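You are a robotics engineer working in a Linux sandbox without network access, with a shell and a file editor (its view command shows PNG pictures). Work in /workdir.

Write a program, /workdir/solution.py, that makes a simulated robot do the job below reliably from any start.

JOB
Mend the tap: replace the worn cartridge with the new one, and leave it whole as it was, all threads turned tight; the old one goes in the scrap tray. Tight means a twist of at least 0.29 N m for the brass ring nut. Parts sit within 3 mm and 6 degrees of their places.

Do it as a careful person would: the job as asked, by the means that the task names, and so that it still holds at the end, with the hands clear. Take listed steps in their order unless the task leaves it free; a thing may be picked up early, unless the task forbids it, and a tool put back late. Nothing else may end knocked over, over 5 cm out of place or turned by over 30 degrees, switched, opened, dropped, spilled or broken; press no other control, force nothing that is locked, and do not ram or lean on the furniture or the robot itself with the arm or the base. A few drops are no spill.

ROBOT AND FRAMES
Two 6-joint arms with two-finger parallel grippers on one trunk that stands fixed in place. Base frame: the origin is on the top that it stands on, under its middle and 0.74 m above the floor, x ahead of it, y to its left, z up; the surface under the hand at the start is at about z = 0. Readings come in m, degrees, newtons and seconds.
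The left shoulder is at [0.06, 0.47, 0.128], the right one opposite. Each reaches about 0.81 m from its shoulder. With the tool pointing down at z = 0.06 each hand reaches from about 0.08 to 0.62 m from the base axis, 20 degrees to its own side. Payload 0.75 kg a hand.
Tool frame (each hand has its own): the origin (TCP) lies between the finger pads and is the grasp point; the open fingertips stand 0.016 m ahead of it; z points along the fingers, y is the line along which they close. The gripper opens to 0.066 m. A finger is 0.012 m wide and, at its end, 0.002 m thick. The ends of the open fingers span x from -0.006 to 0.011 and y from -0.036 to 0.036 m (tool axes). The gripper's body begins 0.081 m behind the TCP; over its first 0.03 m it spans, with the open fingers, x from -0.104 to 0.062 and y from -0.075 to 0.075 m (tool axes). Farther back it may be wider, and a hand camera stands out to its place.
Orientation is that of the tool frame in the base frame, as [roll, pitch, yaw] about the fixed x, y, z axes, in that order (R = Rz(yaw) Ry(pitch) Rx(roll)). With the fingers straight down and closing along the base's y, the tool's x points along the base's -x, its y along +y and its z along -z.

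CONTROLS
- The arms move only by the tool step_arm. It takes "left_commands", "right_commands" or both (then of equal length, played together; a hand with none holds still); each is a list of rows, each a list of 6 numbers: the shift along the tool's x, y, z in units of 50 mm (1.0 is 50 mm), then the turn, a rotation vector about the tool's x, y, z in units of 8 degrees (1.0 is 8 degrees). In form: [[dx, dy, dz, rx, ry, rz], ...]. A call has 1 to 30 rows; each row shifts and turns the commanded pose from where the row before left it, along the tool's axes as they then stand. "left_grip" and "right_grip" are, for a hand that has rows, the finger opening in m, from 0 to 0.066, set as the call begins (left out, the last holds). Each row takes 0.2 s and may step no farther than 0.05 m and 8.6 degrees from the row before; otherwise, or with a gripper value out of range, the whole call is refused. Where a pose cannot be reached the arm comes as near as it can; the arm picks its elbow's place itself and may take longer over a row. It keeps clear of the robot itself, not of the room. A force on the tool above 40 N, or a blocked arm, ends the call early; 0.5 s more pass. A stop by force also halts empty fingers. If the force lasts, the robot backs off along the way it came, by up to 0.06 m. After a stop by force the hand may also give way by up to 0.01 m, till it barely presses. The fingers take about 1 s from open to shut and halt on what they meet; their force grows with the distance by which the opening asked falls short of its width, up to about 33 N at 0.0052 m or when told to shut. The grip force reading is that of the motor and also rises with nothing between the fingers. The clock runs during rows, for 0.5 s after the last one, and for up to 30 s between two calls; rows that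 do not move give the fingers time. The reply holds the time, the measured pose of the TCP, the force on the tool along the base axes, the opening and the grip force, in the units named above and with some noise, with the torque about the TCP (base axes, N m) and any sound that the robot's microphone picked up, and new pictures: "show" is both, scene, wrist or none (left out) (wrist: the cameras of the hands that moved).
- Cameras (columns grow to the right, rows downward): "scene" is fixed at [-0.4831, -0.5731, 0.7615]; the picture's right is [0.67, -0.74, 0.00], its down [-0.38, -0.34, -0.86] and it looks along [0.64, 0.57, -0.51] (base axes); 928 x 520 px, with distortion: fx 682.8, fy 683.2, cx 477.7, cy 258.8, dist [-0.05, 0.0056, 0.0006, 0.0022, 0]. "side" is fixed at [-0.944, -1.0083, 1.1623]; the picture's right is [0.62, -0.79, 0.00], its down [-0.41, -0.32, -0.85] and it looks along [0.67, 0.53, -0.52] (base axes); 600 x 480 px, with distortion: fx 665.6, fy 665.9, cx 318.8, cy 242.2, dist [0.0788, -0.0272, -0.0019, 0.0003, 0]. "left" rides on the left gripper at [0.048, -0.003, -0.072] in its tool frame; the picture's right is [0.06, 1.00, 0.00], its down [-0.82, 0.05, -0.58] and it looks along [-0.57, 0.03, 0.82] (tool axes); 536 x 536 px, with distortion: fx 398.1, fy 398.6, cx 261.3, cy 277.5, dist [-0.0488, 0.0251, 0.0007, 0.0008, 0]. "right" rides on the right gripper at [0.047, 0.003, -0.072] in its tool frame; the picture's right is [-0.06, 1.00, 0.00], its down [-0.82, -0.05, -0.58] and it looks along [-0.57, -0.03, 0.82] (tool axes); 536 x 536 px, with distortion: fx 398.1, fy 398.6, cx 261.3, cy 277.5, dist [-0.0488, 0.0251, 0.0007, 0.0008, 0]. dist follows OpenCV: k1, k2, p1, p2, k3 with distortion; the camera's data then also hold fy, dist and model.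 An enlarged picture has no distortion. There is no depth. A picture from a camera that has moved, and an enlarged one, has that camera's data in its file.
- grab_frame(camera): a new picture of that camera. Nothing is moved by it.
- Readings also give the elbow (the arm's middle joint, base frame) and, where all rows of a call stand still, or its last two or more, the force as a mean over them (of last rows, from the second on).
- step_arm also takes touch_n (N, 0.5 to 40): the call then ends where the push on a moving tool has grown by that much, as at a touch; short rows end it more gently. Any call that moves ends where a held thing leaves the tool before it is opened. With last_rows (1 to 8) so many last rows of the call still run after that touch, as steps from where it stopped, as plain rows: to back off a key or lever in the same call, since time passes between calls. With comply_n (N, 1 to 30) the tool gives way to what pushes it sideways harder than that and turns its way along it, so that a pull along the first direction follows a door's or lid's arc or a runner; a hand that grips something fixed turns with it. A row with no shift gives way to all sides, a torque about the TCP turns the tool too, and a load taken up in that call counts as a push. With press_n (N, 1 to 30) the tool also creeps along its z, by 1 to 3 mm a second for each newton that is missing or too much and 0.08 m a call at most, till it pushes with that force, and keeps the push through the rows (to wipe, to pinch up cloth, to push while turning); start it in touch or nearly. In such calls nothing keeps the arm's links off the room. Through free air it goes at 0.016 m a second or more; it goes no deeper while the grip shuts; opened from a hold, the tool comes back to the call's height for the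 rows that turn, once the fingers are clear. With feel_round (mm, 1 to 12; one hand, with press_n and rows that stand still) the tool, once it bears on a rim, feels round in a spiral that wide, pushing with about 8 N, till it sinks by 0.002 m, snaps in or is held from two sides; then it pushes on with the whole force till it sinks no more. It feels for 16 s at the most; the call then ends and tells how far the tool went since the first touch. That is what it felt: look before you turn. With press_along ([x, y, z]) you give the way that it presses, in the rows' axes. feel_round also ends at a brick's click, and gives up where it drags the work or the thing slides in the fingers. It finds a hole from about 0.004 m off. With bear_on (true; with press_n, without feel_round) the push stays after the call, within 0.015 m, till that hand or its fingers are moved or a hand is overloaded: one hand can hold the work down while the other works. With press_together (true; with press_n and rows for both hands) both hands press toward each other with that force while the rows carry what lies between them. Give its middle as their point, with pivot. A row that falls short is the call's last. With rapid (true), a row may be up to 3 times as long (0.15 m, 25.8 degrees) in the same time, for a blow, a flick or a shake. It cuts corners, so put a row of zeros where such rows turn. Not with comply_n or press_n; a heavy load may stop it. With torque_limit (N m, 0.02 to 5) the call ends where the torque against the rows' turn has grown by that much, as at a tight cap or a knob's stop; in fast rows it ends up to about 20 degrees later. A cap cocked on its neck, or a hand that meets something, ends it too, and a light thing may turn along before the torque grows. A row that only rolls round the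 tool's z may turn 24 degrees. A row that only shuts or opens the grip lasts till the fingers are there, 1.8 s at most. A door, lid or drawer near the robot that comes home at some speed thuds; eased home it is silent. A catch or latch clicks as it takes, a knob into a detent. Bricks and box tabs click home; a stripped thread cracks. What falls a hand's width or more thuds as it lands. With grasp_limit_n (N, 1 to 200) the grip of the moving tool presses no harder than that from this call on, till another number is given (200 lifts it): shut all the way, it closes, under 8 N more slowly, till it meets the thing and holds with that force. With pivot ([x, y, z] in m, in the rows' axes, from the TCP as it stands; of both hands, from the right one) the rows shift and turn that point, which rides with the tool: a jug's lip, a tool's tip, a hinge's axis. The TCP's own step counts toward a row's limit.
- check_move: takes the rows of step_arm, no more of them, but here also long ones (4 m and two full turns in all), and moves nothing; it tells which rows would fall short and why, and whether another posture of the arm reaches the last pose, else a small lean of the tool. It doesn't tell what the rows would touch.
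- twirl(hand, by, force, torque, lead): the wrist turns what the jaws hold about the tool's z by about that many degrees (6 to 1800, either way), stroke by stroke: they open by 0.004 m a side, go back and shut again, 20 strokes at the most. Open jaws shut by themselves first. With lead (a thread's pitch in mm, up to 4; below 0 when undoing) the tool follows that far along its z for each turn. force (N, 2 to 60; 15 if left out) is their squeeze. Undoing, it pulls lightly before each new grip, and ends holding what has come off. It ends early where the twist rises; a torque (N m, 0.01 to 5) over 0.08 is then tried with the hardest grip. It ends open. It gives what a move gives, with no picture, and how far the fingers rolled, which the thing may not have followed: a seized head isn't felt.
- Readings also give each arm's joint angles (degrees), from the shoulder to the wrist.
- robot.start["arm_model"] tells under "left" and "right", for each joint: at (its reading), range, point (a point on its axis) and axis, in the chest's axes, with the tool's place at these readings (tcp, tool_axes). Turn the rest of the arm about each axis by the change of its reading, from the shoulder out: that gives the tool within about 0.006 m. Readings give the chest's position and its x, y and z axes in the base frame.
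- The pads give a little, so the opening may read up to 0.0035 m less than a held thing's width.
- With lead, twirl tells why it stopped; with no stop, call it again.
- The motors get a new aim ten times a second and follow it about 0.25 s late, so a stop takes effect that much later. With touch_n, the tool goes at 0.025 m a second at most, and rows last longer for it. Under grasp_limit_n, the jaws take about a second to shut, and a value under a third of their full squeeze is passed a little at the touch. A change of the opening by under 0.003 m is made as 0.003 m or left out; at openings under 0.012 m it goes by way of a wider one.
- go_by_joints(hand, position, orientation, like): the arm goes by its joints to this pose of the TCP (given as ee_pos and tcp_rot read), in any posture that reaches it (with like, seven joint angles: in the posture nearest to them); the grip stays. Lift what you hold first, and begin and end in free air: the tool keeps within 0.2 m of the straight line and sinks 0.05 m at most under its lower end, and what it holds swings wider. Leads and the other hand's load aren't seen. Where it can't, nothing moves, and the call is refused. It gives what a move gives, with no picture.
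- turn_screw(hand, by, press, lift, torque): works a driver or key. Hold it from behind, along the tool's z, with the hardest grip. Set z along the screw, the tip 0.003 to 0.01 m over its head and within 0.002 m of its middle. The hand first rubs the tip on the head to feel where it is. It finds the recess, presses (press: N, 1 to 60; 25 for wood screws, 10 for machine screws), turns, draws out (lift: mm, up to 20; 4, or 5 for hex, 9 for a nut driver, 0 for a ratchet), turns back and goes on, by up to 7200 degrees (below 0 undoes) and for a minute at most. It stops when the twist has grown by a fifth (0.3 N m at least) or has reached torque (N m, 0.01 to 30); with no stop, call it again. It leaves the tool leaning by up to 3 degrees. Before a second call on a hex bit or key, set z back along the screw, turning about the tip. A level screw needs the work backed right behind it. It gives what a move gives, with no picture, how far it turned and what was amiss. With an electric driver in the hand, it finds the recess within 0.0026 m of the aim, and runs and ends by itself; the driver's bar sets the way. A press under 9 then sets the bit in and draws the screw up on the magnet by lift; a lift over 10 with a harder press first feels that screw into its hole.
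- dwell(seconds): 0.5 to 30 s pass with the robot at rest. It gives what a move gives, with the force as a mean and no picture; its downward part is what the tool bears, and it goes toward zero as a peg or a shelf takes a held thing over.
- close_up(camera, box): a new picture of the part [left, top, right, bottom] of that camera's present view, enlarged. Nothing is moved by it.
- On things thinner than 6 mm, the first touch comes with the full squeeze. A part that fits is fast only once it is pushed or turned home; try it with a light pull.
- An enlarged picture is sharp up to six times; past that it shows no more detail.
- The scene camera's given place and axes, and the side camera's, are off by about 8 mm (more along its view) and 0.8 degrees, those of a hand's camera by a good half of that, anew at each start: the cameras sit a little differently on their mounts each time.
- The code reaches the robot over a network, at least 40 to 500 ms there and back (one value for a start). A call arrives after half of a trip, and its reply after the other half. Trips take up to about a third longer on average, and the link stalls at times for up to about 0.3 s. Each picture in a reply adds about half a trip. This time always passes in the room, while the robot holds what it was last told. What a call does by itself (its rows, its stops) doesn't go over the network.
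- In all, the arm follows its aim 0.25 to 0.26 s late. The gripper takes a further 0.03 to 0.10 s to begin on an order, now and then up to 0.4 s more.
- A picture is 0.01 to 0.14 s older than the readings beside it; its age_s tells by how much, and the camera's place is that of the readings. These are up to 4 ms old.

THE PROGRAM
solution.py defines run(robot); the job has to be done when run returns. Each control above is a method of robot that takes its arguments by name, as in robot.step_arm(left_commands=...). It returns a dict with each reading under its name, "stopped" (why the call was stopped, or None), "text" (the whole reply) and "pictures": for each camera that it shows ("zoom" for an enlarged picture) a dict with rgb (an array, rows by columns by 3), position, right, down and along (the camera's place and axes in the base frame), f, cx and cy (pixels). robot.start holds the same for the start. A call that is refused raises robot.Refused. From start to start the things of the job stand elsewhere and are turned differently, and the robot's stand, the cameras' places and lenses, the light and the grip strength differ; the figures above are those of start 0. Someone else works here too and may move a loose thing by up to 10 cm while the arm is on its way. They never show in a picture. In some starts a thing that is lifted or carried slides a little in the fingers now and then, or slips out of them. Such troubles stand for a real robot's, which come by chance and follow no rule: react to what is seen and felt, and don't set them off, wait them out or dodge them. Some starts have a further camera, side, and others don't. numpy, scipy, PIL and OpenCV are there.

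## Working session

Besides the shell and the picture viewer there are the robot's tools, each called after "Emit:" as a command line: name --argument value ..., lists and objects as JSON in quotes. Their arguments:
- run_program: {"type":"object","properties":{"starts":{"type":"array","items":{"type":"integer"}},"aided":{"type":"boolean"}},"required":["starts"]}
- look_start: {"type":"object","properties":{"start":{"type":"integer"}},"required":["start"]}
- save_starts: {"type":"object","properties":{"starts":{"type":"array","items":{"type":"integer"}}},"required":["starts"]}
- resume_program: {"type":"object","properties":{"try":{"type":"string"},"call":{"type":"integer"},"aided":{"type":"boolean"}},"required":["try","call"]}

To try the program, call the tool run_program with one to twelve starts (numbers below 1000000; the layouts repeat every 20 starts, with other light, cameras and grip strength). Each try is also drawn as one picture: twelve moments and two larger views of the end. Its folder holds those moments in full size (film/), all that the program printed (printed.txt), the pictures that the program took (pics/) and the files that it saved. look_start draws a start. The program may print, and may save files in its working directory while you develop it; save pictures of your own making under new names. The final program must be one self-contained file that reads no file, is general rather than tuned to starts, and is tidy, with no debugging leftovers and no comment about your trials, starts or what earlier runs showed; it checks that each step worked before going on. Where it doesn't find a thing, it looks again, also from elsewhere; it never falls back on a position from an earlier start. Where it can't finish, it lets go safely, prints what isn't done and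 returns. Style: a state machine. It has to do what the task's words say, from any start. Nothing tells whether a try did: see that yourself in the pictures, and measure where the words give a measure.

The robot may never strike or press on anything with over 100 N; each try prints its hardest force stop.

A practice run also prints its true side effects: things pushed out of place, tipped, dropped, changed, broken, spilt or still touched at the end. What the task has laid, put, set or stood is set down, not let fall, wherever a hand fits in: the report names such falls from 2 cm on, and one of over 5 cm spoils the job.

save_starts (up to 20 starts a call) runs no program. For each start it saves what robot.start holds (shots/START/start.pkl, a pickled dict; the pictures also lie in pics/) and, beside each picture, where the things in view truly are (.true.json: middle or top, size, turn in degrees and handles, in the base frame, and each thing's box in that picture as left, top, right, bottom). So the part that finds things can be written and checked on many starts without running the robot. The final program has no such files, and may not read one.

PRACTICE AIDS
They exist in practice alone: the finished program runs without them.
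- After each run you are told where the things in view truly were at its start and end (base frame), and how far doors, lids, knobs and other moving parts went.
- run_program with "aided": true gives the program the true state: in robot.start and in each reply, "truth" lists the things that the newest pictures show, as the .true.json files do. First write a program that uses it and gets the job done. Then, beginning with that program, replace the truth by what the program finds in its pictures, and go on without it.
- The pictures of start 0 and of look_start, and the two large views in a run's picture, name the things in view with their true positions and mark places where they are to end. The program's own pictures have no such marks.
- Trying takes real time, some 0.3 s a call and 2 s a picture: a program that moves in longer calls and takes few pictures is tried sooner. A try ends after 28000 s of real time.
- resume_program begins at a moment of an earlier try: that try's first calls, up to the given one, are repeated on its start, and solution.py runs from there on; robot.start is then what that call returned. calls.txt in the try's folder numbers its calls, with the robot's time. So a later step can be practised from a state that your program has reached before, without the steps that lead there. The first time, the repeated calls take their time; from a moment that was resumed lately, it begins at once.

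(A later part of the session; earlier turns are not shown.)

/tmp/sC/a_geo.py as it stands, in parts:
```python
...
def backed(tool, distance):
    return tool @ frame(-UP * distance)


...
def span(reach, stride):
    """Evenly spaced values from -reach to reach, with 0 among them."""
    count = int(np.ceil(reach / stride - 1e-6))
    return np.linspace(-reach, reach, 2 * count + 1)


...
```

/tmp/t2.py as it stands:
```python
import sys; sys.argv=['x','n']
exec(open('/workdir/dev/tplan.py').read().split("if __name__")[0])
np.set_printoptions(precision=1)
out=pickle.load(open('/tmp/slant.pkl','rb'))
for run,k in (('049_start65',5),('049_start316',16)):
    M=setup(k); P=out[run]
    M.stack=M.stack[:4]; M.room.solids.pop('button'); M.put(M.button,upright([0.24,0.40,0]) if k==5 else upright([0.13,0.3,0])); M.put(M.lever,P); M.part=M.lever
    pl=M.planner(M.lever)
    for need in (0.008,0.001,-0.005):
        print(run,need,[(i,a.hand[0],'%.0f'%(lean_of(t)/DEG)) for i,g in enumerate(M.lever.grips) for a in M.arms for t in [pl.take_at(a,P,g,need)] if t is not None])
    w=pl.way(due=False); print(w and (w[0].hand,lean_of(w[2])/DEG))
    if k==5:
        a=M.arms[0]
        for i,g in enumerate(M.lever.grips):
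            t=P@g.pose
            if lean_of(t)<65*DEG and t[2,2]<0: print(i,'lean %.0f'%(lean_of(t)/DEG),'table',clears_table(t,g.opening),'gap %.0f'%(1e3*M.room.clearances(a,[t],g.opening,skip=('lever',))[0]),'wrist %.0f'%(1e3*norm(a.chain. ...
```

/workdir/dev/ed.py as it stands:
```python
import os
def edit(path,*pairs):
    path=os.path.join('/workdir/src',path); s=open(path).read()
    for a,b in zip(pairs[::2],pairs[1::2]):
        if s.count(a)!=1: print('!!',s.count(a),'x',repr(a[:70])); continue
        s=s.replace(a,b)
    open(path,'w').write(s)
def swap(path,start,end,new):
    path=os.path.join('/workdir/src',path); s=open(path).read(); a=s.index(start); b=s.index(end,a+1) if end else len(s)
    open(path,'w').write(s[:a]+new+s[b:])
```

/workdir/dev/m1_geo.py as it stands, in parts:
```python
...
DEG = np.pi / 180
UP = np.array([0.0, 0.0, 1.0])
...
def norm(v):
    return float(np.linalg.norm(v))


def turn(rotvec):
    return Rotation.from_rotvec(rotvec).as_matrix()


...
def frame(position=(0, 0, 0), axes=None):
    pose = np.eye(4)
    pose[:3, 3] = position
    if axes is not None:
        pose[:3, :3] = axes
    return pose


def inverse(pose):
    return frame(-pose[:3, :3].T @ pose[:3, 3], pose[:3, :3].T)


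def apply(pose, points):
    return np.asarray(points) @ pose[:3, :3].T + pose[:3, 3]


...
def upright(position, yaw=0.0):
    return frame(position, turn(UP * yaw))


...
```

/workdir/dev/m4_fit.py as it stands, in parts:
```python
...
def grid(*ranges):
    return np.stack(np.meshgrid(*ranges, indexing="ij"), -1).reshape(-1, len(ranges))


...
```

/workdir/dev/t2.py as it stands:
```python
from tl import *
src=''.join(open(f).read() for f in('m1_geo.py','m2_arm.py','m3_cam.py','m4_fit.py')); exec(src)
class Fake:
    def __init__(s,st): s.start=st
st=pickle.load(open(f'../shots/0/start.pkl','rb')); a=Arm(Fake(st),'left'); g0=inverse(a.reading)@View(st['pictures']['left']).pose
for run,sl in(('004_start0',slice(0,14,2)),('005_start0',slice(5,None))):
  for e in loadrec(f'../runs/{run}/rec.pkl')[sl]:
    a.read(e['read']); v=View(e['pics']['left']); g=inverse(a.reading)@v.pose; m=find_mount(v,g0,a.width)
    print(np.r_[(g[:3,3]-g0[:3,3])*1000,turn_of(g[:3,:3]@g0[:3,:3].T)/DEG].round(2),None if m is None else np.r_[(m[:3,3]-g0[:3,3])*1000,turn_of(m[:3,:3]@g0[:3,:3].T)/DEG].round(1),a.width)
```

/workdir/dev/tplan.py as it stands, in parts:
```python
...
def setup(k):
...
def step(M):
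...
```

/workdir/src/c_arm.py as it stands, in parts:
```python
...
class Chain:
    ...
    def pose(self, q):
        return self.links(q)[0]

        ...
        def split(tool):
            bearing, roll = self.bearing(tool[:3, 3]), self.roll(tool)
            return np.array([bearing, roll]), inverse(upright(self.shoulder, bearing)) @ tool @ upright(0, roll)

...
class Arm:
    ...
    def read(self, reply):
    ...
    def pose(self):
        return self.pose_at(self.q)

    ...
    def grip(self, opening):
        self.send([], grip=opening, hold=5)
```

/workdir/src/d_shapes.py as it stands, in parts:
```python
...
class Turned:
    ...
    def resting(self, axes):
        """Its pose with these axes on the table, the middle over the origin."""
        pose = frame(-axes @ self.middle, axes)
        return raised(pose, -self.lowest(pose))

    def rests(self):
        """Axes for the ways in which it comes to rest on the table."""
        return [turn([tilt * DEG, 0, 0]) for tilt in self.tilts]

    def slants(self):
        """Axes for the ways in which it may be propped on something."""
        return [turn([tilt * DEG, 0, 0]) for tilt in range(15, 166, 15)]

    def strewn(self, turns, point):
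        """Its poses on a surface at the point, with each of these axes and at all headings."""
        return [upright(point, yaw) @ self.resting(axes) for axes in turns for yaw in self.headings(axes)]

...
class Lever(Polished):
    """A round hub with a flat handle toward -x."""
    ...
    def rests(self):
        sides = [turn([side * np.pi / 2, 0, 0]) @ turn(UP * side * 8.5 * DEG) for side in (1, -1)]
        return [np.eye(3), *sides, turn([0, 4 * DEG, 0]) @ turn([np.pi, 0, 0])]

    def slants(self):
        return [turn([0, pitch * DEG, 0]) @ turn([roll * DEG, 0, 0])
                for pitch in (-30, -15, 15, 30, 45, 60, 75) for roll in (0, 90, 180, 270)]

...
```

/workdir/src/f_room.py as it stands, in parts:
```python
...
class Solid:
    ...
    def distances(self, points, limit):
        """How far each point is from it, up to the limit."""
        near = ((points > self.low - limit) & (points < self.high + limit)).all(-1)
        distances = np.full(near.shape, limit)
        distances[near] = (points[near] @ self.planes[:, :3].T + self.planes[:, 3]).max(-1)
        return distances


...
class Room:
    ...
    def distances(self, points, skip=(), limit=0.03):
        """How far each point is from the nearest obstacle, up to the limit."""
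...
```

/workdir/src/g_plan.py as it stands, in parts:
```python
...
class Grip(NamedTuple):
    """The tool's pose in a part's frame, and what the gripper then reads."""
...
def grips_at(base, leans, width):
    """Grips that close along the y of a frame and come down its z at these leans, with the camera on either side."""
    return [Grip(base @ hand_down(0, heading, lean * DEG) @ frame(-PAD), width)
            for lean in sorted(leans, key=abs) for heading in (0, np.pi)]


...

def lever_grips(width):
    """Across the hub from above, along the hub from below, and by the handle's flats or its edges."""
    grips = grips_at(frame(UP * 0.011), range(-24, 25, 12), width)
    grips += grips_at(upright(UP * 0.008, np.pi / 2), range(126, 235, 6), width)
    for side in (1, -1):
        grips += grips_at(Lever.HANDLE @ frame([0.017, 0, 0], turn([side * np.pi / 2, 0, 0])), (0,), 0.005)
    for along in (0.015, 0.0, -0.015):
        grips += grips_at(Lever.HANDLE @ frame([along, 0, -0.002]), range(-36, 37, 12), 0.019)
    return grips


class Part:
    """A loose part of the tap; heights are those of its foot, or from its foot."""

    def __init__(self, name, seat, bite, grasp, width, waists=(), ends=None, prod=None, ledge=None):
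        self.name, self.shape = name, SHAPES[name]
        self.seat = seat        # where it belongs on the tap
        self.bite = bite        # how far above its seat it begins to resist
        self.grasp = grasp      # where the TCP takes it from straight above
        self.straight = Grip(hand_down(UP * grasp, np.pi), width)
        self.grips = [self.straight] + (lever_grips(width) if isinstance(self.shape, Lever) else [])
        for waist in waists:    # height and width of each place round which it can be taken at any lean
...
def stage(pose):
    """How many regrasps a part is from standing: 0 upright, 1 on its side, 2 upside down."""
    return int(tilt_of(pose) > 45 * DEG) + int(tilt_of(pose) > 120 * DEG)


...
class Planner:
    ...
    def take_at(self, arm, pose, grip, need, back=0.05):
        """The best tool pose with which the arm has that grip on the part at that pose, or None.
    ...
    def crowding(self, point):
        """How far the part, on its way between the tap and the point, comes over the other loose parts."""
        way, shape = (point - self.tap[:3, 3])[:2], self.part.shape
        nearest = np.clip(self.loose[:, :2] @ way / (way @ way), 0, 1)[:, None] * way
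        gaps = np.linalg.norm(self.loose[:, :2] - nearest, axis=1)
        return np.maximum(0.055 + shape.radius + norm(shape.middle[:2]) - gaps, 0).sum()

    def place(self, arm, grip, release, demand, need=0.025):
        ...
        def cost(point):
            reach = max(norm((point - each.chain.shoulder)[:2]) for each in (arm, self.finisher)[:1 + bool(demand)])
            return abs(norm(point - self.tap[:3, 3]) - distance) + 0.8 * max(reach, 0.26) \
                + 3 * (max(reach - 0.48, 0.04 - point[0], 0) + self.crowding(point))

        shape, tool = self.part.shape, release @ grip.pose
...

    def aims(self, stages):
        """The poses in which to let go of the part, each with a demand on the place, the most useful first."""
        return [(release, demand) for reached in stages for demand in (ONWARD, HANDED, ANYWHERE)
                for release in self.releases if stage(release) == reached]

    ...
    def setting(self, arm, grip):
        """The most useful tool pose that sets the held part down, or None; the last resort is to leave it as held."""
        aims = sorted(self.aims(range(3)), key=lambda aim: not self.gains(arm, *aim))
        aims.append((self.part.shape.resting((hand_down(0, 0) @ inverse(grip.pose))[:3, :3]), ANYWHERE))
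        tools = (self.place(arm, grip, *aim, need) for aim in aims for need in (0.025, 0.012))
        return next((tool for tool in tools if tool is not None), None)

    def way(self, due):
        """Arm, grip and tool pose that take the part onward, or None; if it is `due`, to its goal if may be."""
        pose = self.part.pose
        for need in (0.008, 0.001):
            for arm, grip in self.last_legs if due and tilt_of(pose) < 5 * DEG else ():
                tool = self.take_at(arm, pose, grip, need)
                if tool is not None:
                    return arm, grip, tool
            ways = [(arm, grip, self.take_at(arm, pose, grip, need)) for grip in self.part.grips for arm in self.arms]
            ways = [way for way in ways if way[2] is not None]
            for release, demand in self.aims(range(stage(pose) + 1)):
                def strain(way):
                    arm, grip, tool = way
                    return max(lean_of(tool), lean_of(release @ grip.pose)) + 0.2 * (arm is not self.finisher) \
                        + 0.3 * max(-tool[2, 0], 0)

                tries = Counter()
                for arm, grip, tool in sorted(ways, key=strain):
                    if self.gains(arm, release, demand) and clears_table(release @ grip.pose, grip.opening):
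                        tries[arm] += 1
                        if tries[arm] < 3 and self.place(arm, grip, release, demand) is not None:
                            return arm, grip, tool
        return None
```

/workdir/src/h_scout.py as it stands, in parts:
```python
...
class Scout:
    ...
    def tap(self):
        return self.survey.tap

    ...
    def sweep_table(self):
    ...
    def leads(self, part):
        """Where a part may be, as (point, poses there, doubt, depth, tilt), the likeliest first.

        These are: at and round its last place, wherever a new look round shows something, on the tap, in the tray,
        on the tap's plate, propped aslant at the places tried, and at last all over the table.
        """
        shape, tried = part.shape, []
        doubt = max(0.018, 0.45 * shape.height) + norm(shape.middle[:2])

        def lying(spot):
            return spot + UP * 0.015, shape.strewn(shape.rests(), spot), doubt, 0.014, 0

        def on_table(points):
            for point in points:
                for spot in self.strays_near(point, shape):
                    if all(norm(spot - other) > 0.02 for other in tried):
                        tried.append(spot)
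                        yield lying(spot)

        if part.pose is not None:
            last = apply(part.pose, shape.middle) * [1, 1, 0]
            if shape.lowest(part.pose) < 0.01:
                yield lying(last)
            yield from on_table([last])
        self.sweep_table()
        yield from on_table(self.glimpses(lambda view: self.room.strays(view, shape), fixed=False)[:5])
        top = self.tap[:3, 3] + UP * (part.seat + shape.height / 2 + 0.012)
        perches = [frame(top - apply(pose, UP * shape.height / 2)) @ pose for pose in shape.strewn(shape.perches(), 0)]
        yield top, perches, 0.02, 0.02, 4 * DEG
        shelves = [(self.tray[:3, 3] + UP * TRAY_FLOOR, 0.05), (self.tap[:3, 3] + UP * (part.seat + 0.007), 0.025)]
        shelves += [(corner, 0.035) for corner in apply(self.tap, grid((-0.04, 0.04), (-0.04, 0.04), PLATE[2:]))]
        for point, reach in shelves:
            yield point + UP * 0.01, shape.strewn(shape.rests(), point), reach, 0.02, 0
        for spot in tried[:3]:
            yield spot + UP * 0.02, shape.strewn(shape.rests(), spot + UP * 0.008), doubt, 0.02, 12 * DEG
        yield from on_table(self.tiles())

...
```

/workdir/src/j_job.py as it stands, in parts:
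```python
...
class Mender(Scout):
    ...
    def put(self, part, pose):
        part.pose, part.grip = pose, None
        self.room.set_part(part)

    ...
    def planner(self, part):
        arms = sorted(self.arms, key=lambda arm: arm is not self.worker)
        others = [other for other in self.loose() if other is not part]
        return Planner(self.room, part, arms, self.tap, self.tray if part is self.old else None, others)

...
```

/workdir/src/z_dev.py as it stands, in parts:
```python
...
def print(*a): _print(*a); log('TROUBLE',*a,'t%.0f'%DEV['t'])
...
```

```bash
cd /workdir; PYTHONPATH=/workdir/dev python3 - <<'E'
from ed import *
edit('g_plan.py','''    """Across the hub from above, along the hub from below, and by the handle's flats or its edges."""
    grips = grips_at(frame(UP * 0.011), range(-24, 25, 12), width)
''','''    """Across the hub from all sides but the handle's, along the hub from below, or by the handle's flats or edges."""
    grips = grips_at(frame(UP * 0.011), range(-216, 25, 12), width)
''',
'''            reach = max(norm((point - each.chain.shoulder)[:2]) for each in (arm, self.finisher)[:1 + bool(demand)])
            return abs(norm(point - self.tap[:3, 3]) - distance) + 0.8 * max(reach, 0.26) \\
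                + 3 * (max(reach - 0.48, 0.04 - point[0], 0) + self.crowding(point))
''','''            reach = max(norm((point - each.chain.shoulder)[:2]) for each in (arm, self.finisher)[:1 + bool(demand)])
            return abs(norm(point - self.tap[:3, 3]) - distance) + 0.8 * reach \\
                + 3 * (max(reach - 0.48, 0.26 - reach, 0.04 - point[0], 0) + self.crowding(point))
''',
"for release, demand in self.aims(range(stage(pose) + 1)):","for release, demand in self.aims():",
'''    def aims(self, stages):''','''    def aims(self):''',
"for reached in stages for demand","for reached in range(3) for demand",
"sorted(self.aims(range(3)),","sorted(self.aims(),")
E
cat >> /tmp/t2.py <<'E'
for i,g in enumerate(M.lever.grips[:44]):
    pts=np.r_[apply(Lever.HANDLE,Lever.HALF*grid(span(1,0.1),(-1,0,1),(-1,1)))]
    L=apply(inverse(g.pose),pts)
    print(i,g.pose[:3,2],'handle: min z %.0f at x %.0f'%(L[:,2].min()*1e3,L[L[:,2].argmin(),0]*1e3))
E
python3 /tmp/t2.py | grep -v "table"
```

```text
049_start65 0.008 [(26, 'l', '9'), (28, 'l', '18'), (30, 'l', '29'), (39, 'l', '40'), (41, 'l', '29')]
049_start65 0.001 [(26, 'l', '9'), (28, 'l', '18'), (30, 'l', '29'), (32, 'l', '40'), (39, 'l', '40'), (41, 'l', '29')]
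049_start65 -0.005 [(26, 'l', '9'), (28, 'l', '18'), (30, 'l', '29'), (32, 'l', '40'), (39, 'l', '40'), (41, 'l', '29')]
('left', np.float64(28.515634078264217))
049_start316 0.008 [(32, 'l', '1'), (33, 'l', '36'), (34, 'l', '12'), (35, 'l', '24'), (36, 'l', '24'), (37, 'l', '12'), (38, 'l', '36'), (52, 'l', '38'), (54, 'l', '34'), (55, 'l', '29'), (56, 'l', '30'), (57, 'l', '26'), (58, 'l', '27'), (59, 'l', '24'), (60, 'l', '25'), (61, 'l', '24'), (62, 'l', '24'), (63, 'l', '25'), (64, 'l', '24'), (65, 'l', '27'), (66, 'l', '26'), (67, 'l', '30'), (68, 'l', '29'), (69, 'l', '34'), (71, 'l', '38'), (73, 'l', '43'), (75, 'l', '48'), (77, 'l', '53')]
049_start316 0.001 [(32, 'l', '1'), (33, 'l', '36'), (34, 'l', '12'), (35, 'l', '24'), (36, 'l', '24'), (37, 'l', '12'), (38, 'l', '36'), (39, 'l', '1'), (49, 'l', '41'), (51, 'l', '37'), (52, 'l', '38'), (53, 'l', '32'), (54, 'l', '34'), (55, 'l', '29'), (56, 'l', '30'), (57, 'l', '26'), (58, 'l', '27'), (59, 'l', '24'), (60, 'l', '25'), (61, 'l', '24'), (62, 'l', '24'), (63, 'l', '25'), (64, 'l', '24'), (65, 'l', '27'), (66, 'l', '26'), (67, 'l', '30'), (68, 'l', '29'), (69, 'l', '34'), (70, 'l', '32'), (71, 'l', '38'), (72, 'l', '37'), (73, 'l', '43'), (74, 'l', '41'), (75, 'l', '48'), (77, 'l', '53')]
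049_start316 -0.005 [(32, 'l', '1'), (33, 'l', '36'), (34, 'l', '12'), (35, 'l', '24'), (36, 'l', '24'), (37, 'l', '12'), (38, 'l', '36'), (39, 'l', '1'), (49, 'l', '41'), (51, 'l', '37'), (52, 'l', '38'), (53, 'l', '32'), (54, 'l', '34'), (55, 'l', '29'), (56, 'l', '30'), (57, 'l', '26'), (58, 'l', '27'), (59, 'l', '24'), (60, 'l', '25'), (61, 'l', '24'), (62, 'l', '24'), (63, 'l', '25'), (64, 'l', '24'), (65, 'l', '27'), (66, 'l', '26'), (67, 'l', '30'), (68, 'l', '29'), (69, 'l', '34'), (70, 'l', '32'), (71, 'l', '38'), (72, 'l', '37'), (73, 'l', '43'), (74, 'l', '41'), (75, 'l', '48'), (76, 'l', '46'), (77, 'l', '53')]
('left', np.float64(53.2638093573637))
0 [-0.  0. -1.] handle: min z -10 at x -96
1 [ 0.  0. -1.] handle: min z -11 at x 99
2 [-0.  0. -1.] handle: min z -11 at x -93
3 [-0.2  0.  -1. ] handle: min z 5 at x 29
4 [ 0.2 -0.  -1. ] handle: min z -30 at x -87
5 [ 0.2  0.  -1. ] handle: min z -30 at x 93
6 [-0.2  0.  -1. ] handle: min z 5 at x -23
7 [-0.4  0.  -0.9] handle: min z 10 at x 30
8 [ 0.4 -0.  -0.9] handle: min z -48 at x -76
9 [ 0.4  0.  -0.9] handle: min z -48 at x 82
10 [-0.4  0.  -0.9] handle: min z 10 at x -24
11 [-0.6  0.  -0.8] handle: min z 16 at x 29
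12 [ 0.6 -0.  -0.8] handle: min z -63 at x -62
13 [-0.7  0.  -0.7] handle: min z 21 at x 28
14 [ 0.7 -0.  -0.7] handle: min z -75 at x -45
15 [-0.9  0.  -0.5] handle: min z 26 at x 25
16 [ 0.9 -0.  -0.5] handle: min z -83 at x -26
17 [-1.   0.  -0.3] handle: min z 30 at x 21
18 [ 1.  -0.  -0.3] handle: min z -87 at x -6
19 [-1.   0.  -0.1] handle: min z 34 at x 17
20 [ 1.  -0.  -0.1] handle: min z -87 at x 9
21 [-1.   0.   0.1] handle: min z 36 at x 12
22 [ 1.  -0.   0.1] handle: min z -84 at x 29
23 [-1.   0.   0.3] handle: min z 36 at x 1
24 [ 1.  -0.   0.3] handle: min z -76 at x 49
25 [-0.9  0.   0.5] handle: min z 36 at x -4
26 [ 0.9 -0.   0.5] handle: min z -65 at x 66
27 [-0.7  0.   0.7] handle: min z 34 at x -9
28 [ 0.7 -0.   0.7] handle: min z -50 at x 80
29 [-0.6  0.   0.8] handle: min z 31 at x -13
30 [ 0.6 -0.   0.8] handle: min z -33 at x 91
31 [-0.4  0.   0.9] handle: min z 27 at x -17
32 [ 0.4 -0.   0.9] handle: min z -13 at x 98
33 [-0.2  0.   1. ] handle: min z 22 at x -20
34 [ 0.2 -0.   1. ] handle: min z 7 at x 101
35 [-0.  0.  1.] handle: min z 17 at x -22
36 [ 0. -0.  1.] handle: min z 17 at x 28
37 [0.2 0.  1. ] handle: min z 7 at x -95
38 [-0.2  0.   1. ] handle: min z 22 at x 26
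39 [0.4 0.  0.9] handle: min z -13 at x -92
40 [-0.4  0.   0.9] handle: min z 27 at x 23
41 [0.6 0.  0.8] handle: min z -33 at x -85
42 [-0.6  0.   0.8] handle: min z 31 at x 19
43 [0.  0.8 0.6] handle: min z 9 at x -10
```

```bash
cd /workdir; PYTHONPATH=/workdir/dev python3 - <<'E'
from ed import *
edit('g_plan.py','''    grips = grips_at(frame(UP * 0.011), range(-216, 25, 12), width)
''','''    tip = apply(Lever.HANDLE, Lever.HALF * [-1, 0, 0])
    grips = [grip for grip in grips_at(frame(UP * 0.011), range(-168, 181, 12), width)
             if apply(inverse(grip.pose), tip)[2] > -0.052]
''')
edit('h_scout.py','''        These are: at and round its last place, wherever a new look round shows something, on the tap, in the tray,
        on the tap's plate, propped aslant at the places tried, and at last all over the table.
''','''        These are: at and round its last place, lying or propped; wherever a new look round shows something; on the
        tap, in the tray, on the tap's plate; propped at the other places tried; and at last all over the table.
''',
'''        def on_table(points):''','''        def propped(spots):
            for spot in spots:
                if self.room.distances(spot + UP * 0.01, limit=0.2) < 2 * doubt + shape.radius:
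                    yield spot + UP * 0.02, shape.strewn(shape.slants(), spot), doubt, 0.014, 8 * DEG

        def on_table(points):''',
'''            yield from on_table([last])
        self.sweep_table()
''','''            yield from on_table([last])
        close = len(tried)
        yield from propped(tried[:2])
        self.sweep_table()
''',
'''        for spot in tried[:3]:
            yield spot + UP * 0.02, shape.strewn(shape.rests(), spot + UP * 0.008), doubt, 0.02, 12 * DEG
''','''        yield from propped(tried[close:close + 3])
        for spot in tried[:3]:
            yield spot + UP * 0.02, shape.strewn(shape.rests(), spot + UP * 0.008), doubt, 0.02, 12 * DEG
''')
E
python3 /tmp/t2.py | grep -v "table\|handle" | cut -c1-200; (python3 dev/tplan.py nominal 0 1 2 3 4 5 6 7 8 9 > /tmp/p1.txt 2>&1 &) ; python3 dev/tplan.py nominal 10 11 12 13 14 15 16 17 18 19 > /tmp/p2.txt 2>&1; sleep 15; cat /tmp/p1.txt /tmp/p2.txt | sed 's/ring:<lON whit:<lON dome:<lON leve:<lON butt:<lON/ok/' | cut -c1-260; cat dev/tfall.py | head -40
```

```text
049_start65 0.008 [(28, 'l', '18'), (32, 'l', '29'), (33, 'l', '29'), (37, 'l', '40')]
049_start65 0.001 [(28, 'l', '18'), (32, 'l', '29'), (33, 'l', '29'), (36, 'l', '40'), (37, 'l', '40')]
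049_start65 -0.005 [(28, 'l', '18'), (29, 'l', '18'), (32, 'l', '29'), (33, 'l', '29'), (36, 'l', '40'), (37, 'l', '40')]
('left', np.float64(28.515634078264217))
049_start316 0.008 [(36, 'l', '1'), (39, 'l', '36'), (40, 'l', '12'), (41, 'l', '12'), (42, 'l', '36'), (43, 'l', '24'), (44, 'l', '24'), (54, 'l', '38'), (56, 'l', '34'), (57, 'l', '29'), (58, 'l', '
049_start316 0.001 [(36, 'l', '1'), (37, 'l', '1'), (39, 'l', '36'), (40, 'l', '12'), (41, 'l', '12'), (42, 'l', '36'), (43, 'l', '24'), (44, 'l', '24'), (51, 'l', '41'), (53, 'l', '37'), (54, 'l', '3
049_start316 -0.005 [(36, 'l', '1'), (37, 'l', '1'), (39, 'l', '36'), (40, 'l', '12'), (41, 'l', '12'), (42, 'l', '36'), (43, 'l', '24'), (44, 'l', '24'), (51, 'l', '41'), (53, 'l', '37'), (54, 'l', '
('left', np.float64(53.2638093573637))
0 left checks 0 3s butt:>l[ 5. 21.] leve:>l[19. -1.] dome:>l[28. 32.] whit:>l[ 8. 27.] ring:stroke220 >l[ 1. 15.] worn:>l[33. -0.] worn:<r>r[ 29. -18.] new :<lON ok
1 left checks 0 3s butt:>l[28. 33.] leve:>l[19. 27.] dome:>l[30. 23.] whit:>l[12. 20.] ring:stroke220 >l[35. 34.] worn:>l[14. -0.] worn:<r>r[ 17. -12.] new :<lON ok
2 left checks 0 7s butt:>l[24. 28.] leve:>l[15. 23.] dome:>l[25. 20.] whit:>l[ 9. 14.] ring:stroke220 >l[ 5. 21.] worn:>l[14. -2.] worn:<r>r[ 16. -15.] new :<r>r[14. -2.] new :<lON ok
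3 left checks 0 9s butt:>l[24. 28.] leve:>l[15. 23.] dome:>l[26. 18.] whit:>l[ 9. 14.] ring:stroke220 >l[33. 27.] worn:>l[9. 6.] worn:<r>r[ 14. -13.] new :<l l12>l[ 6. 21.] t0 l12 new :<lON ok
4 left checks 0 6s butt:>l[28. 33.] leve:>l[19. 27.] dome:>l[30. 23.] whit:>l[12. 20.] ring:stroke220 >l[ 7. 12.] worn:>l[14. -0.] worn:<r>r[ 21. -12.] new :<l l12>l[34. 34.] t0 l12 new :<lON ok
5 left checks 0 3s butt:>l[ 5. 21.] leve:>l[24. 41.] dome:>l[25. 28.] whit:>l[18.  3.] ring:stroke220 >l[39. 14.] worn:>l[25.  2.] worn:<r>r[34. -9.] new :<lON ok
6 left checks 0 3s butt:>l[ 5. 21.] leve:>l[11. 28.] dome:>l[29. 28.] whit:>l[16.  4.] ring:stroke220 >l[39. 10.] worn:>l[29. -0.] worn:<r>r[ 20. -18.] new :<lON ok
7 left checks 0 3s butt:>l[ 5. 21.] leve:>l[28. 38.] dome:>l[39. 22.] whit:>l[18. 28.] ring:stroke220 >l[19.  3.] worn:>l[27.  2.] worn:<r>r[ 12. -16.] new :<lON ok
8 left checks 0 4s butt:>l[14. 22.] leve:>l[10. 14.] dome:>l[19. 16.] whit:>l[36. 10.] ring:stroke220 >l[ 5. 20.] worn:>l[11. -7.] worn:<r>r[ 34. -11.] new :<lON ok
9 left checks 6 5s butt:>l[28. 38.] leve:>l[18. 35.] dome:>l[15.  3.] whit:>l[15. 27.] ring:stroke220 >l[-1. 25.] worn:>l[23.  0.] worn:<r>r[ 12. -13.] new :<lON ok
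10 left checks 12 8s butt:>l[ 0. 26.] leve:>l[20.  2.] dome:>l[-4. 32.] whit:>l[26. 68.] ring:stroke220 >l[42. 64.] worn:>l[  4. -10.] t6 l6 worn:<r>r[ 12. -19.] new :<lON ok
11 left checks 12 4s butt:>l[ 5. 21.] leve:>l[28. 38.] dome:>l[39. 18.] whit:>l[33. 28.] ring:stroke220 >l[15. 28.] worn:>l[15. -0.] worn:<r>r[ 18. -15.] new :<lON ok
12 left checks 12 6s butt:>l[ 5. 21.] leve:>l[27. 35.] dome:>l[22. 28.] whit:>l[18.  3.] ring:stroke220 >l[10. 26.] worn:>l[25. -0.] worn:<r>r[ 20. -25.] new :<lON ok
13 left checks 12 10s butt:>l[24. 28.] leve:>l[16. 23.] dome:>l[27. 18.] whit:>l[ 8. 15.] ring:stroke220 >l[36. 17.] worn:>l[9. 6.] worn:<r>r[ 16. -14.] new :<l l12>l[31. 25.] t0 l12 new :<lON ok
14 left checks 12 4s butt:>l[ 4. 21.] leve:>l[22. 30.] dome:>l[17. 23.] whit:>l[ 9. 25.] ring:stroke220 >l[34.  4.] worn:>l[29. -2.] worn:<r>r[  6. -15.] new :<lON ok
15 left checks 12 6s butt:>l[28. 33.] leve:>l[19. 27.] dome:>l[30. 25.] whit:>l[12. 20.] ring:stroke220 >l[ 7. 12.] worn:>l[17. -0.] worn:<r>r[ 31. -13.] new :<l l6>l[17. -1.] t0 l6 new :<lON ok
16 left checks 18 4s butt:>l[14. 26.] leve:>l[-5. 29.] dome:>l[ 3. 28.] whit:>l[19. -1.] ring:stroke220 >l[25. 65.] worn:>l[18.  6.] worn:<r>r[ 12. -14.] new :<lON ok
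17 left checks 18 5s butt:>l[28. 33.] leve:>l[19. 27.] dome:>l[30. 23.] whit:>l[12. 20.] ring:stroke220 >l[38. 26.] worn:>l[33. -2.] worn:<r>r[18. -8.] new :<lON ok
18 left checks 18 4s butt:>l[ 5. 21.] leve:>l[26. 25.] dome:>l[11. 27.] whit:>l[ 2. 15.] ring:stroke220 >l[34. 28.] worn:>l[33.  0.] worn:<r>r[ 18. -26.] new :<lON ok
19 left checks 18 3s butt:>l[28. 33.] leve:>l[19. 27.] dome:>l[30. 23.] whit:>l[12. 20.] ring:stroke220 >l[ 7. 13.] worn:>l[14. -0.] worn:<r>r[ 38. -16.] new :<lON ok
import sys; A=sys.argv[1:]
exec(open('/workdir/dev/tplan.py').read().split("if __name__")[0])
import copy
rng=np.random.default_rng(int(A[0]))
for trial in range(int(A[1])):
    k=int(rng.integers(20)); M=setup(k); order=M.stack[::-1]; n=int(rng.integers(7))
    if len(A)>2: n=int(A[2])
    try:
        for i in range(min(n,6)): step(M)
        if n==6:
            while not M.scrapped(): step(M)
    except Trouble as e: print(k,'setup',e); continue
    p=M.part=M.next_part()
    if p in M.stack: M.stack.remove(p)
    M.room.solids.pop(p.name); rests=p.shape.rests()
    for _ in range(1000):
        pt=M.tap[:3,3]+np.r_[rng.normal(0,.12,2),0]; pose=upright(pt,rng.uniform(0,6.28))@p.shape.resting(rests[rng.integers(len(rests))])
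        if M.room.distances(apply(pose,p.shape.hull)).min()>0.001: break
    M.put(p,pose); out=[]; t0=time.time(); gap=0
    M.room.solids.pop(p.name); gap=M.room.distances(apply(pose,p.shape.hull),(),0.2).min(); M.put(p,pose)
    M.next_part=lambda:p
    try:
        while len(out)<7:
            s=pick(M)
            if M.fit_to_go_on(): out.append(s+' OK'); break
            out.append(s+lay(M))
            if p is M.old and M.scrapped(): out.append('OK'); break
    except Trouble as e: out.append('TROUBLE %s'%e)
    print(k,p.name,pt[:2]*100,'tilt %.0f gap %.0f'%(tilt_of(pose)/DEG,gap*1e3),'%.0fs'%(time.time()-t0),' | '.join(out),flush=True)
```

```bash
cd /workdir; (timeout 560 python3 dev/tfall.py 1 40 1 > /tmp/f1.txt 2>&1 &); timeout 560 python3 dev/tfall.py 2 50 > /tmp/f2.txt 2>&1; sleep 5; wc -l /tmp/f1.txt /tmp/f2.txt; grep -v "OK$" /tmp/f1.txt /tmp/f2.txt | cut -c1-250; echo; awk '{print gsub(/\|/,"|")}' /tmp/f1.txt | sort | uniq -c
```

```text
  37 /tmp/f1.txt
  24 /tmp/f2.txt
  61 total
/tmp/f1.txt:18 lever [2. 8.] tilt 90 gap 8 0s TROUBLE cannot get at lever
/tmp/f1.txt:17 lever [41. 13.] tilt 90 gap 6 0s TROUBLE cannot get at lever
/tmp/f1.txt:9 lever [ 9. 14.] tilt 90 gap 27 0s TROUBLE cannot get at lever
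/tmp/f1.txt:12 lever [37. 13.] tilt 90 gap 7 0s TROUBLE cannot get at lever
/tmp/f1.txt:16 lever [-2. 23.] tilt 90 gap 21 0s TROUBLE cannot get at lever
/tmp/f2.txt:Traceback (most recent call last):
/tmp/f2.txt:  File "/workdir/dev/tfall.py", line 26, in <module>
/tmp/f2.txt:    out.append(s+lay(M))
/tmp/f2.txt:                 ~~~^^^
/tmp/f2.txt:  File "<string>", line 36, in lay
/tmp/f2.txt:  File "<string>", line 401, in place_for
/tmp/f2.txt:  File "<string>", line 127, in into_tray
/tmp/f2.txt:  File "<string>", line 121, in settings
/tmp/f2.txt:AttributeError: 'NoneType' object has no attribute 'pose'

     10 0
     15 1
     11 2
      1 3
```

```bash
cd /workdir; cat > dev/tlev.py <<'E'
# how often a fallen lever can be taken: tlev.py seed n
import sys; A=sys.argv[1:]
exec(open('/workdir/dev/tplan.py').read().split("if __name__")[0])
rng=np.random.default_rng(int(A[0])); bad=Counter(); tot=Counter()
for k in range(20):
    M=setup(k); step(M); p=M.part=M.lever; M.stack.remove(p); sh=p.shape; M.next_part=lambda:p
    for trial in range(int(A[1])):
        M.room.solids.pop(p.name,None); r=trial%4
        for _ in range(1000):
            pt=M.tap[:3,3]+np.r_[rng.normal(0,.12,2),0]; pose=upright(pt,rng.uniform(0,6.28))@sh.resting(sh.rests()[r])
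            gap=M.room.distances(apply(pose,sh.hull),(),0.2).min()
            if gap>0.001 and pt[0]>-0.05: break
        M.put(p,pose); pl=M.planner(p); ok=any(pl.take_at(a,pose,g,0.001) is not None for g in p.grips for a in M.arms)
        tot[r]+=1
        if not ok:
            bad[r]+=1; near=min((n for n in M.room.solids if n!='lever'),key=lambda n:min(s.distances(apply(pose,sh.hull),0.2).min() for s in M.room.solids[n]))
            print(k,'rest',r,pt[:2]*100,'tap',(pt-M.tap[:3,3])[:2]*100,'gap %.0f'%(gap*1e3),near,flush=True)
print(bad,tot)
E
timeout 500 python3 dev/tlev.py 1 12
```

```text
0 rest 2 [21. 22.] tap [-6.  7.] gap 5 tap
0 rest 3 [30. 26.] tap [ 3. 11.] gap 10 tap
1 rest 2 [19. -1.] tap [-13. -11.] gap 3 tray
1 rest 1 [40. 18.] tap [8. 8.] gap 7 tap
1 rest 3 [48. 16.] tap [16.  6.] gap 30 tap
1 rest 1 [18.  1.] tap [-14.  -9.] gap 11 tap
2 rest 1 [36.  1.] tap [ 9. -4.] gap 15 tap
2 rest 2 [16. 10.] tap [-11.   5.] gap 5 tap
3 rest 1 [18. 13.] tap [-9.  8.] gap 21 tap
3 rest 3 [10.  5.] tap [-17.  -0.] gap 9 tap
4 rest 1 [17. 15.] tap [-15.   5.] gap 13 tap
4 rest 1 [41.  9.] tap [ 9. -1.] gap 9 new cartridge
4 rest 2 [63.  9.] tap [31. -1.] gap 41 leaflet
4 rest 3 [47.  8.] tap [15. -2.] gap 20 leaflet
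5 rest 0 [37. 18.] tap [10.  3.] gap 7 tap
5 rest 2 [48. 17.] tap [21.  2.] gap 31 leaflet
6 rest 1 [36. 20.] tap [9. 5.] gap 15 tap
9 rest 1 [1. 9.] tap [-26.  -6.] gap 9 robot
10 rest 0 [18. 10.] tap [11. -5.] gap 4 leaflet
11 rest 2 [35. 37.] tap [ 8. 22.] gap 13 leaflet
11 rest 1 [25. 25.] tap [-2. 10.] gap 16 tap
11 rest 1 [36. 24.] tap [9. 9.] gap 4 leaflet
11 rest 2 [37. 33.] tap [10. 18.] gap 4 leaflet
12 rest 2 [39.  9.] tap [12. -6.] gap 2 new cartridge
12 rest 3 [19. 23.] tap [-8.  8.] gap 3 tap
13 rest 2 [14.  1.] tap [-13.  -4.] gap 1 tap
14 rest 1 [29.  2.] tap [ 7. -8.] gap 12 tap
14 rest 2 [7. 7.] tap [-15.  -3.] gap 13 tap
16 rest 2 [ 3. 23.] tap [-4.  8.] gap 4 tap
16 rest 2 [17. 22.] tap [10.  7.] gap 3 leaflet
17 rest 2 [40. 12.] tap [8. 2.] gap 1 tap
17 rest 3 [68.  9.] tap [36. -1.] gap 5 leaflet
17 rest 0 [56. -0.] tap [ 24. -10.] gap 89 leaflet
17 rest 1 [40. 15.] tap [8. 5.] gap 2 leaflet
19 rest 2 [16. 13.] tap [-16.   3.] gap 15 tap
Counter({2: 14, 1: 12, 3: 6, 0: 3}) Counter({0: 60, 1: 60, 2: 60, 3: 60})
```

```bash
cd /workdir; cat > dev/tlev2.py <<'E'
import sys; A=sys.argv[1:]
exec(open('/workdir/dev/tplan.py').read().split("if __name__")[0])
rng=np.random.default_rng(int(A[0])); C=Counter()
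tip = apply(Lever.HANDLE, Lever.HALF * [-1, 0, 0])
def ok(gs): return [g for g in gs if apply(inverse(g.pose), tip)[2] > -0.052]
def flats(alongs,leans): return [g for side in (1,-1) for al in alongs for g in grips_at(Lever.HANDLE @ frame([al, 0, 0], turn([side * np.pi / 2, 0, 0])), leans, 0.005)]
F=frame([0,0,0.0135],turn([-np.pi/2,0,0]))
opts={'flats_pos':flats((0,-0.017),(0,)),'flats_lean':flats((0.017,),(-36,-24,-12,12,24,36)),'flats_all':flats((0.017,-0.015),(-36,-18,0,18,36)),
 'ends':ok(grips_at(F,range(-168,181,12),0.0265)),
 'side_along':grips_at(upright(UP * 0.008, np.pi / 2), [*range(60, 126, 12),*range(240,301,12)], 0.0473)}
for k in range(20):
    M=setup(k); step(M); p=M.part=M.lever; M.stack.remove(p); sh=p.shape; M.next_part=lambda:p
    for trial in range(int(A[1])):
        M.room.solids.pop(p.name,None); r=trial%4
        for _ in range(1000):
            pt=M.tap[:3,3]+np.r_[rng.normal(0,.12,2),0]; pose=upright(pt,rng.uniform(0,6.28))@sh.resting(sh.rests()[r])
            gap=M.room.distances(apply(pose,sh.hull),(),0.2).min()
            if gap>0.001 and pt[0]>-0.05: break
        M.put(p,pose); pl=M.planner(p); can=lambda gs:any(pl.take_at(a,pose,g,0.001) is not None for g in gs for a in M.arms)
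        C['n']+=1
        if not can(p.grips):
            C['bad']+=1; res=[n for n,gs in opts.items() if can(gs)]; C.update(res); C['any']+=bool(res); C['+'.join(res)+'.']+=1
print(C)
E
timeout 560 python3 dev/tlev2.py 1 24
```

```text
Counter({'n': 480, 'bad': 79, 'any': 58, 'ends': 50, 'flats_all': 45, 'side_along': 44, 'flats_lean': 40, 'flats_lean+flats_all+ends+side_along.': 24, '.': 21, 'flats_pos': 13, 'ends+side_along.': 8, 'flats_lean+flats_all+ends.': 6, 'flats_all+ends+side_along.': 3, 'flats_pos+flats_lean+flats_all+ends.': 3, 'flats_pos+flats_all.': 2, 'flats_pos+flats_lean+flats_all+ends+side_along.': 2, 'flats_pos+flats_lean+flats_all+side_along.': 2, 'side_along.': 1, 'flats_pos+ends+side_along.': 1, 'flats_pos+flats_all+side_along.': 1, 'flats_lean+ends+side_along.': 1, 'flats_lean+flats_all.': 1, 'flats_pos+side_along.': 1, 'flats_pos+flats_all+ends.': 1, 'flats_lean+ends.': 1})
```

```bash
cd /workdir; PYTHONPATH=/workdir/dev python3 - <<'E'
from ed import *
swap('g_plan.py','def lever_grips(width):','\n\nclass Part:','''def lever_grips(shape, width):
    """Across the hub, along it from below or by its ends, and by the handle's flats or edges.

    Those in which the handle would meet the hand's body are left out.
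    """
    leans, all_round = range(-36, 37, 12), range(-168, 181, 12)
    grips = grips_at(frame(UP * 0.011), all_round, width)
    grips += grips_at(upright(UP * 0.008, np.pi / 2), range(126, 235, 6), width)
    for side, along in grid((1, -1), (0.017, -0.015)):
        grips += grips_at(shape.HANDLE @ frame([along, 0, 0], turn([side * np.pi / 2, 0, 0])), leans[::2], 0.005)
    for along in (0.015, 0.0, -0.015):
        grips += grips_at(shape.HANDLE @ frame([along, 0, -0.002]), leans, 0.019)
    ends = grips_at(frame(UP * shape.height / 2, turn([-np.pi / 2, 0, 0])), all_round, shape.height - 0.0005)
    grips += [Grip(backed(grip.pose, 0.008), grip.width) for grip in ends]
    return [grip for grip in grips if apply(inverse(grip.pose), shape.hull)[:, 2].min() > -0.055]
''')
edit('g_plan.py','leans[::2], 0.005)','(-36, -18, 0, 18, 36), 0.005)')
E
grep -n "lever.shape\|\.grips" src/*.py | grep -v z_dev; cat dev/xl2.py; wc -l dev/xlib.py dev/x_drop.py
```

```text
src/g_plan.py:61:        self.grips = [self.straight] + (lever_grips(width) if isinstance(self.shape, Lever) else [])
src/g_plan.py:63:            self.grips += grips_round(self.shape, *waist)
src/g_plan.py:65:            self.grips += grips_along(self.shape, ends)
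src/g_plan.py:104:                       for grip in part.grips]
src/g_plan.py:107:            legs = ((arm, grip) for grip in part.grips[:27] for arm in arms if self.into_tray(arm, grip) is not None)
src/g_plan.py:139:            legs = [(self.finisher, grip) for grip in self.part.grips]
src/g_plan.py:141:            legs = [(arm, grip) for grip, reached in zip(self.part.grips, self.stages) if reached < stage(pose)
src/g_plan.py:205:            ways = [(arm, grip, self.take_at(arm, pose, grip, need)) for grip in self.part.grips for arm in self.arms]
src/j_job.py:180:        yaw = yaw_of(inverse(seat) @ search(view, self.lever.shape.seen_in(seat, seat), poses, nudges(), 0.001)[1])
src/j_job.py:194:        if self.part is self.button and self.lever.shape is SHAPES["lever with button"]:
src/j_job.py:195:            self.lever.shape = SHAPES["lever"]
src/j_job.py:292:        seated, along = (find_part(view, lever.shape, raised(lever.pose, rise), 0.003)[0].share
src/j_job.py:299:        self.lever.shape = SHAPES["lever with button"]
import pickle
np.set_printoptions(precision=4, suppress=True, linewidth=200)
LOG=open('log.txt','w',buffering=1)
def log(*a): print(*a,file=LOG)
class Dev:
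    def __init__(s,robot,state=None):
        s.robot=robot; s.recs=[]
        s.L,s.R=Arm(robot,'left'),Arm(robot,'right'); s.a=s.L
    def truth(s,reply=None):
        return {t['name']:t for t in (reply or s.robot.grab_frame(camera='scene')).get('truth',[]) if 'centre' in t}
    def say(s,tag,truth=False):
        a=s.a; P=inverse(s.S.tap)@a.pose; r=a.reply; h=a.hand
        log('%-10s t%.0f'%(tag,r['time']),(P[:3,3]*1000).round(1),'tilt',(P[:2,2]/DEG).round(1),'hd %.1f'%(heading_of(P)/DEG),'F',a.force.round(1),'T',r[h+'_torque'],'w %.1f'%(a.width*1000),'g',r[h+'_gripper_force'],r['stopped'] or '',[l for l in r['text'].split('\n') if not l.startswith(('left','right','chest','time','stops so'))] or '')
        if truth:
            for n,t in s.truth().items():
                if n not in('tap leaflet','scrap tray'): log('      ',n,t['centre'],t['size'],t['yaw'],t['tilt'],t['foot_top_z'])
    def pic(s,tag,a=None):
        a=a or s.a; r=a.read(s.robot.grab_frame(camera=a.hand)) if False else s.robot.grab_frame(camera=a.hand)
        if a.hand+'_ee_pos' in r: a.read(r)
        p=r['pictures'][a.hand]
        if a.mount is None: return p
        v=hand_view(a,p)
        s.recs.append(dict(tag=tag,pics={'p':dict({k:x for k,x in p.items() if k!='rgb'},png=cv2.imencode('.png',p['rgb'][:,:,::-1])[1])},tool=a.pose,mount=a.mount,width=a.width,tap=s.S.tap,truth=r.get('truth')))
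        return v
    def zoom(s,point,size=0.08):
        v=View(s.robot.start['pictures']['scene']) if 'scene' in s.robot.start.get('pictures',{}) else s.sv
        c=v.pixels(np.array(point)); h=size*v.focal[0]/norm(v.pose[:3,3]-point)/2
        s.robot.close_up(camera='scene',box=[int(c[0]-h),int(c[1]-h),int(c[0]+h),int(c[1]+h)])
    def save(s): 
        pickle.dump(s.recs,open('rec.pkl','wb'))
        log('STATE',repr(dict(values=s.S.values.tolist(),mounts={a.hand:m.tolist() for a,m in s.S.mounts.items()},aim=s.a.aim.tolist(),droop=s.a.droop.tolist())))
    def at(s,x,y,z,heading=0.0): return s.S.tap@hand_down([x,y,z],heading*DEG)
    def calibrate(s):
        T=s.truth(s.robot.start)['chrome dome']['centre']; a=s.a
        s.S=S=Survey([s.L,s.R],T,0.)
        s.R.move(hand_down([0.3,-0.42,0.3],20*DEG),stride=0.04)
        given=inverse(a.reading)@View(s.robot.start['pictures']['left']).pose
        h0=a.chain.heading(T)/DEG; s.h0=h0
        for k,(dh,back,z) in enumerate(((0,0.02,0.27),(-50,0.03,0.24),(0,0.08,0.24),(50,0.03,0.24),(100,0.02,0.24),(50,0,0.22),(0,0,0.22))):
            d=-toward((h0+dh)*DEG)*back
            a.move(s.at(d[0],d[1],z,h0+dh))
            if a.mount is None: a.mount=S.mounts[a]=find_mount(View(s.pic('m')),given,a.width)
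            v=s.pic('cal'); ex,sp=S.expect(a)
            f=Fit(v,tap_outline(),ex,sp*4,search_tap(v,ex,sp) if k<3 else None,reaches=(10,6,4,2.5,2)); S.add(a,f); log('cal',f.share,f.surprise)
    def restore(s,st):
        s.S=S=Survey([s.L,s.R],[0,0],0.); S.values=np.array(st['values']); a=s.a
        S.mounts[a]=np.array(st['mounts']['left']); a.errors,a.mount=S.share(a,S.values)[:-6],S.mount_for(a,S.values); a.forget_aim()
        s.h0=a.chain.heading(S.tap[:3,3])/DEG
        s.sv=View(s.robot.grab_frame(camera='scene')['pictures']['scene'])
    def orbit(s,tag,z,centre=(0,0),hs=((-50,0.05),(0,0.07),(50,0.05),(50,0),(0,0))):
        for dh,back in hs:
            d=-toward((s.h0+dh)*DEG)*back; s.a.move(s.at(centre[0]+d[0],centre[1]+d[1],z,s.h0+dh)); s.pic(tag)
    def pull(s,tag,z,h,opening,steps=8,dz=0.004):
        a=s.a; a.move(s.at(0,0,z+0.04,h),grip=opening); a.settle(s.at(0,0,z+0.02,h)); s.say('above'); a.move(s.at(0,0,z,h),stride=0.005); s.say('down'); a.settle(s.at(0,0,z,h)); s.say('settled'); s.pic(tag+'_pre')
        a.relax(); a.grip(0.0); s.say('grip'); s.pic(tag+'_grip')
        q=a.q
        for i in range(steps):
            q=a.joints_for(s.at(0,0,z+dz*(i+1),h),q); st=a.send([a.neutral(q)],hold=1); s.say('pull%d'%i)
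            if st: break
        a.move(s.at(0,0,z+0.06,h)); s.say('up',True); s.pic(tag+'_held')
    def put(s,tag,xy,z,h,opening):
        a=s.a; z0=(inverse(s.S.tap)@a.pose)[2,3]; a.move(s.at(*xy,z0,h),s.at(*xy,z+0.02,h)); a.settle(s.at(*xy,z+0.01,h)); s.pic(tag+'_low')
        a.move(s.at(*xy,z-0.004,h),stride=0.003); s.say('set'); a.relax(); a.grip(opening); s.say('open',True)
        a.move(s.at(*xy,z+0.06,h)); s.pic(tag+'_table'); s.zoom(apply(s.S.tap,[*xy,0.02]),0.1); a.move(s.at(*xy,0.24,h))
    def pick(s,tag,xy,z,h,opening=OPEN):
        a=s.a; z0=(inverse(s.S.tap)@a.pose)[2,3]; a.move(s.at(*xy,0.24,h),grip=opening); a.move(s.at(*xy,z+0.06,h)); s.pic(tag+'_over'); a.settle(s.at(*xy,z+0.03,h)); s.pic(tag+'_over')
        a.move(s.at(*xy,z,h),stride=0.005); a.settle(s.at(*xy,z,h)); a.relax(); a.grip(0.0); s.say('picked'); s.pic(tag+'_picked'); a.move(s.at(*xy,0.24,h)); s.pic(tag+'_up')
    def push(s,tag,z0,z1,h,dz=0.003,limit=30,off=(0,0)):
        a=s.a; a.move(s.at(*off,0.24,h)); a.move(s.at(*off,z0+0.01,h)); a.settle(s.at(*off,z0,h)); s.say('over',True); s.pic(tag+'_over_tap'); s.zoom(apply(s.S.tap,UP*(z0-0.03)))
        q=a.q
        for z in np.arange(z0-dz,z1-1e-6,-dz):
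            q1=a.joints_for(s.at(*off,z,h),q); st=a.send([a.neutral(q1)+np.clip((q1-q)/(0.12*DEG),-1,1)*STICTION],hold=2); q=q1; s.say('push %.0f'%(z*1000))
            if st or a.force[2]>limit: break
        s.pic(tag+'_in'); a.relax(); s.say('relaxed',True)
    def leave(s,h,opening=OPEN):
        a=s.a; a.grip(opening); a.move(s.at(0,0,0.24,h)); s.say('left',True)
    def trace(s):
        a=s.a; s.tr=[]; orig=a.send
        def send(*x,**k):
            r=orig(*x,**k); s.tr.append((a.aim.copy(),a.q.copy(),a.force.copy(),np.array(a.reply[a.hand+'_torque']),r)); return r
        a.send=send
    def dump(s): pickle.dump((s.a.chain.__dict__,s.tr),open('trace.pkl','wb'))
  45 dev/xlib.py
  37 dev/x_drop.py
  82 total
```

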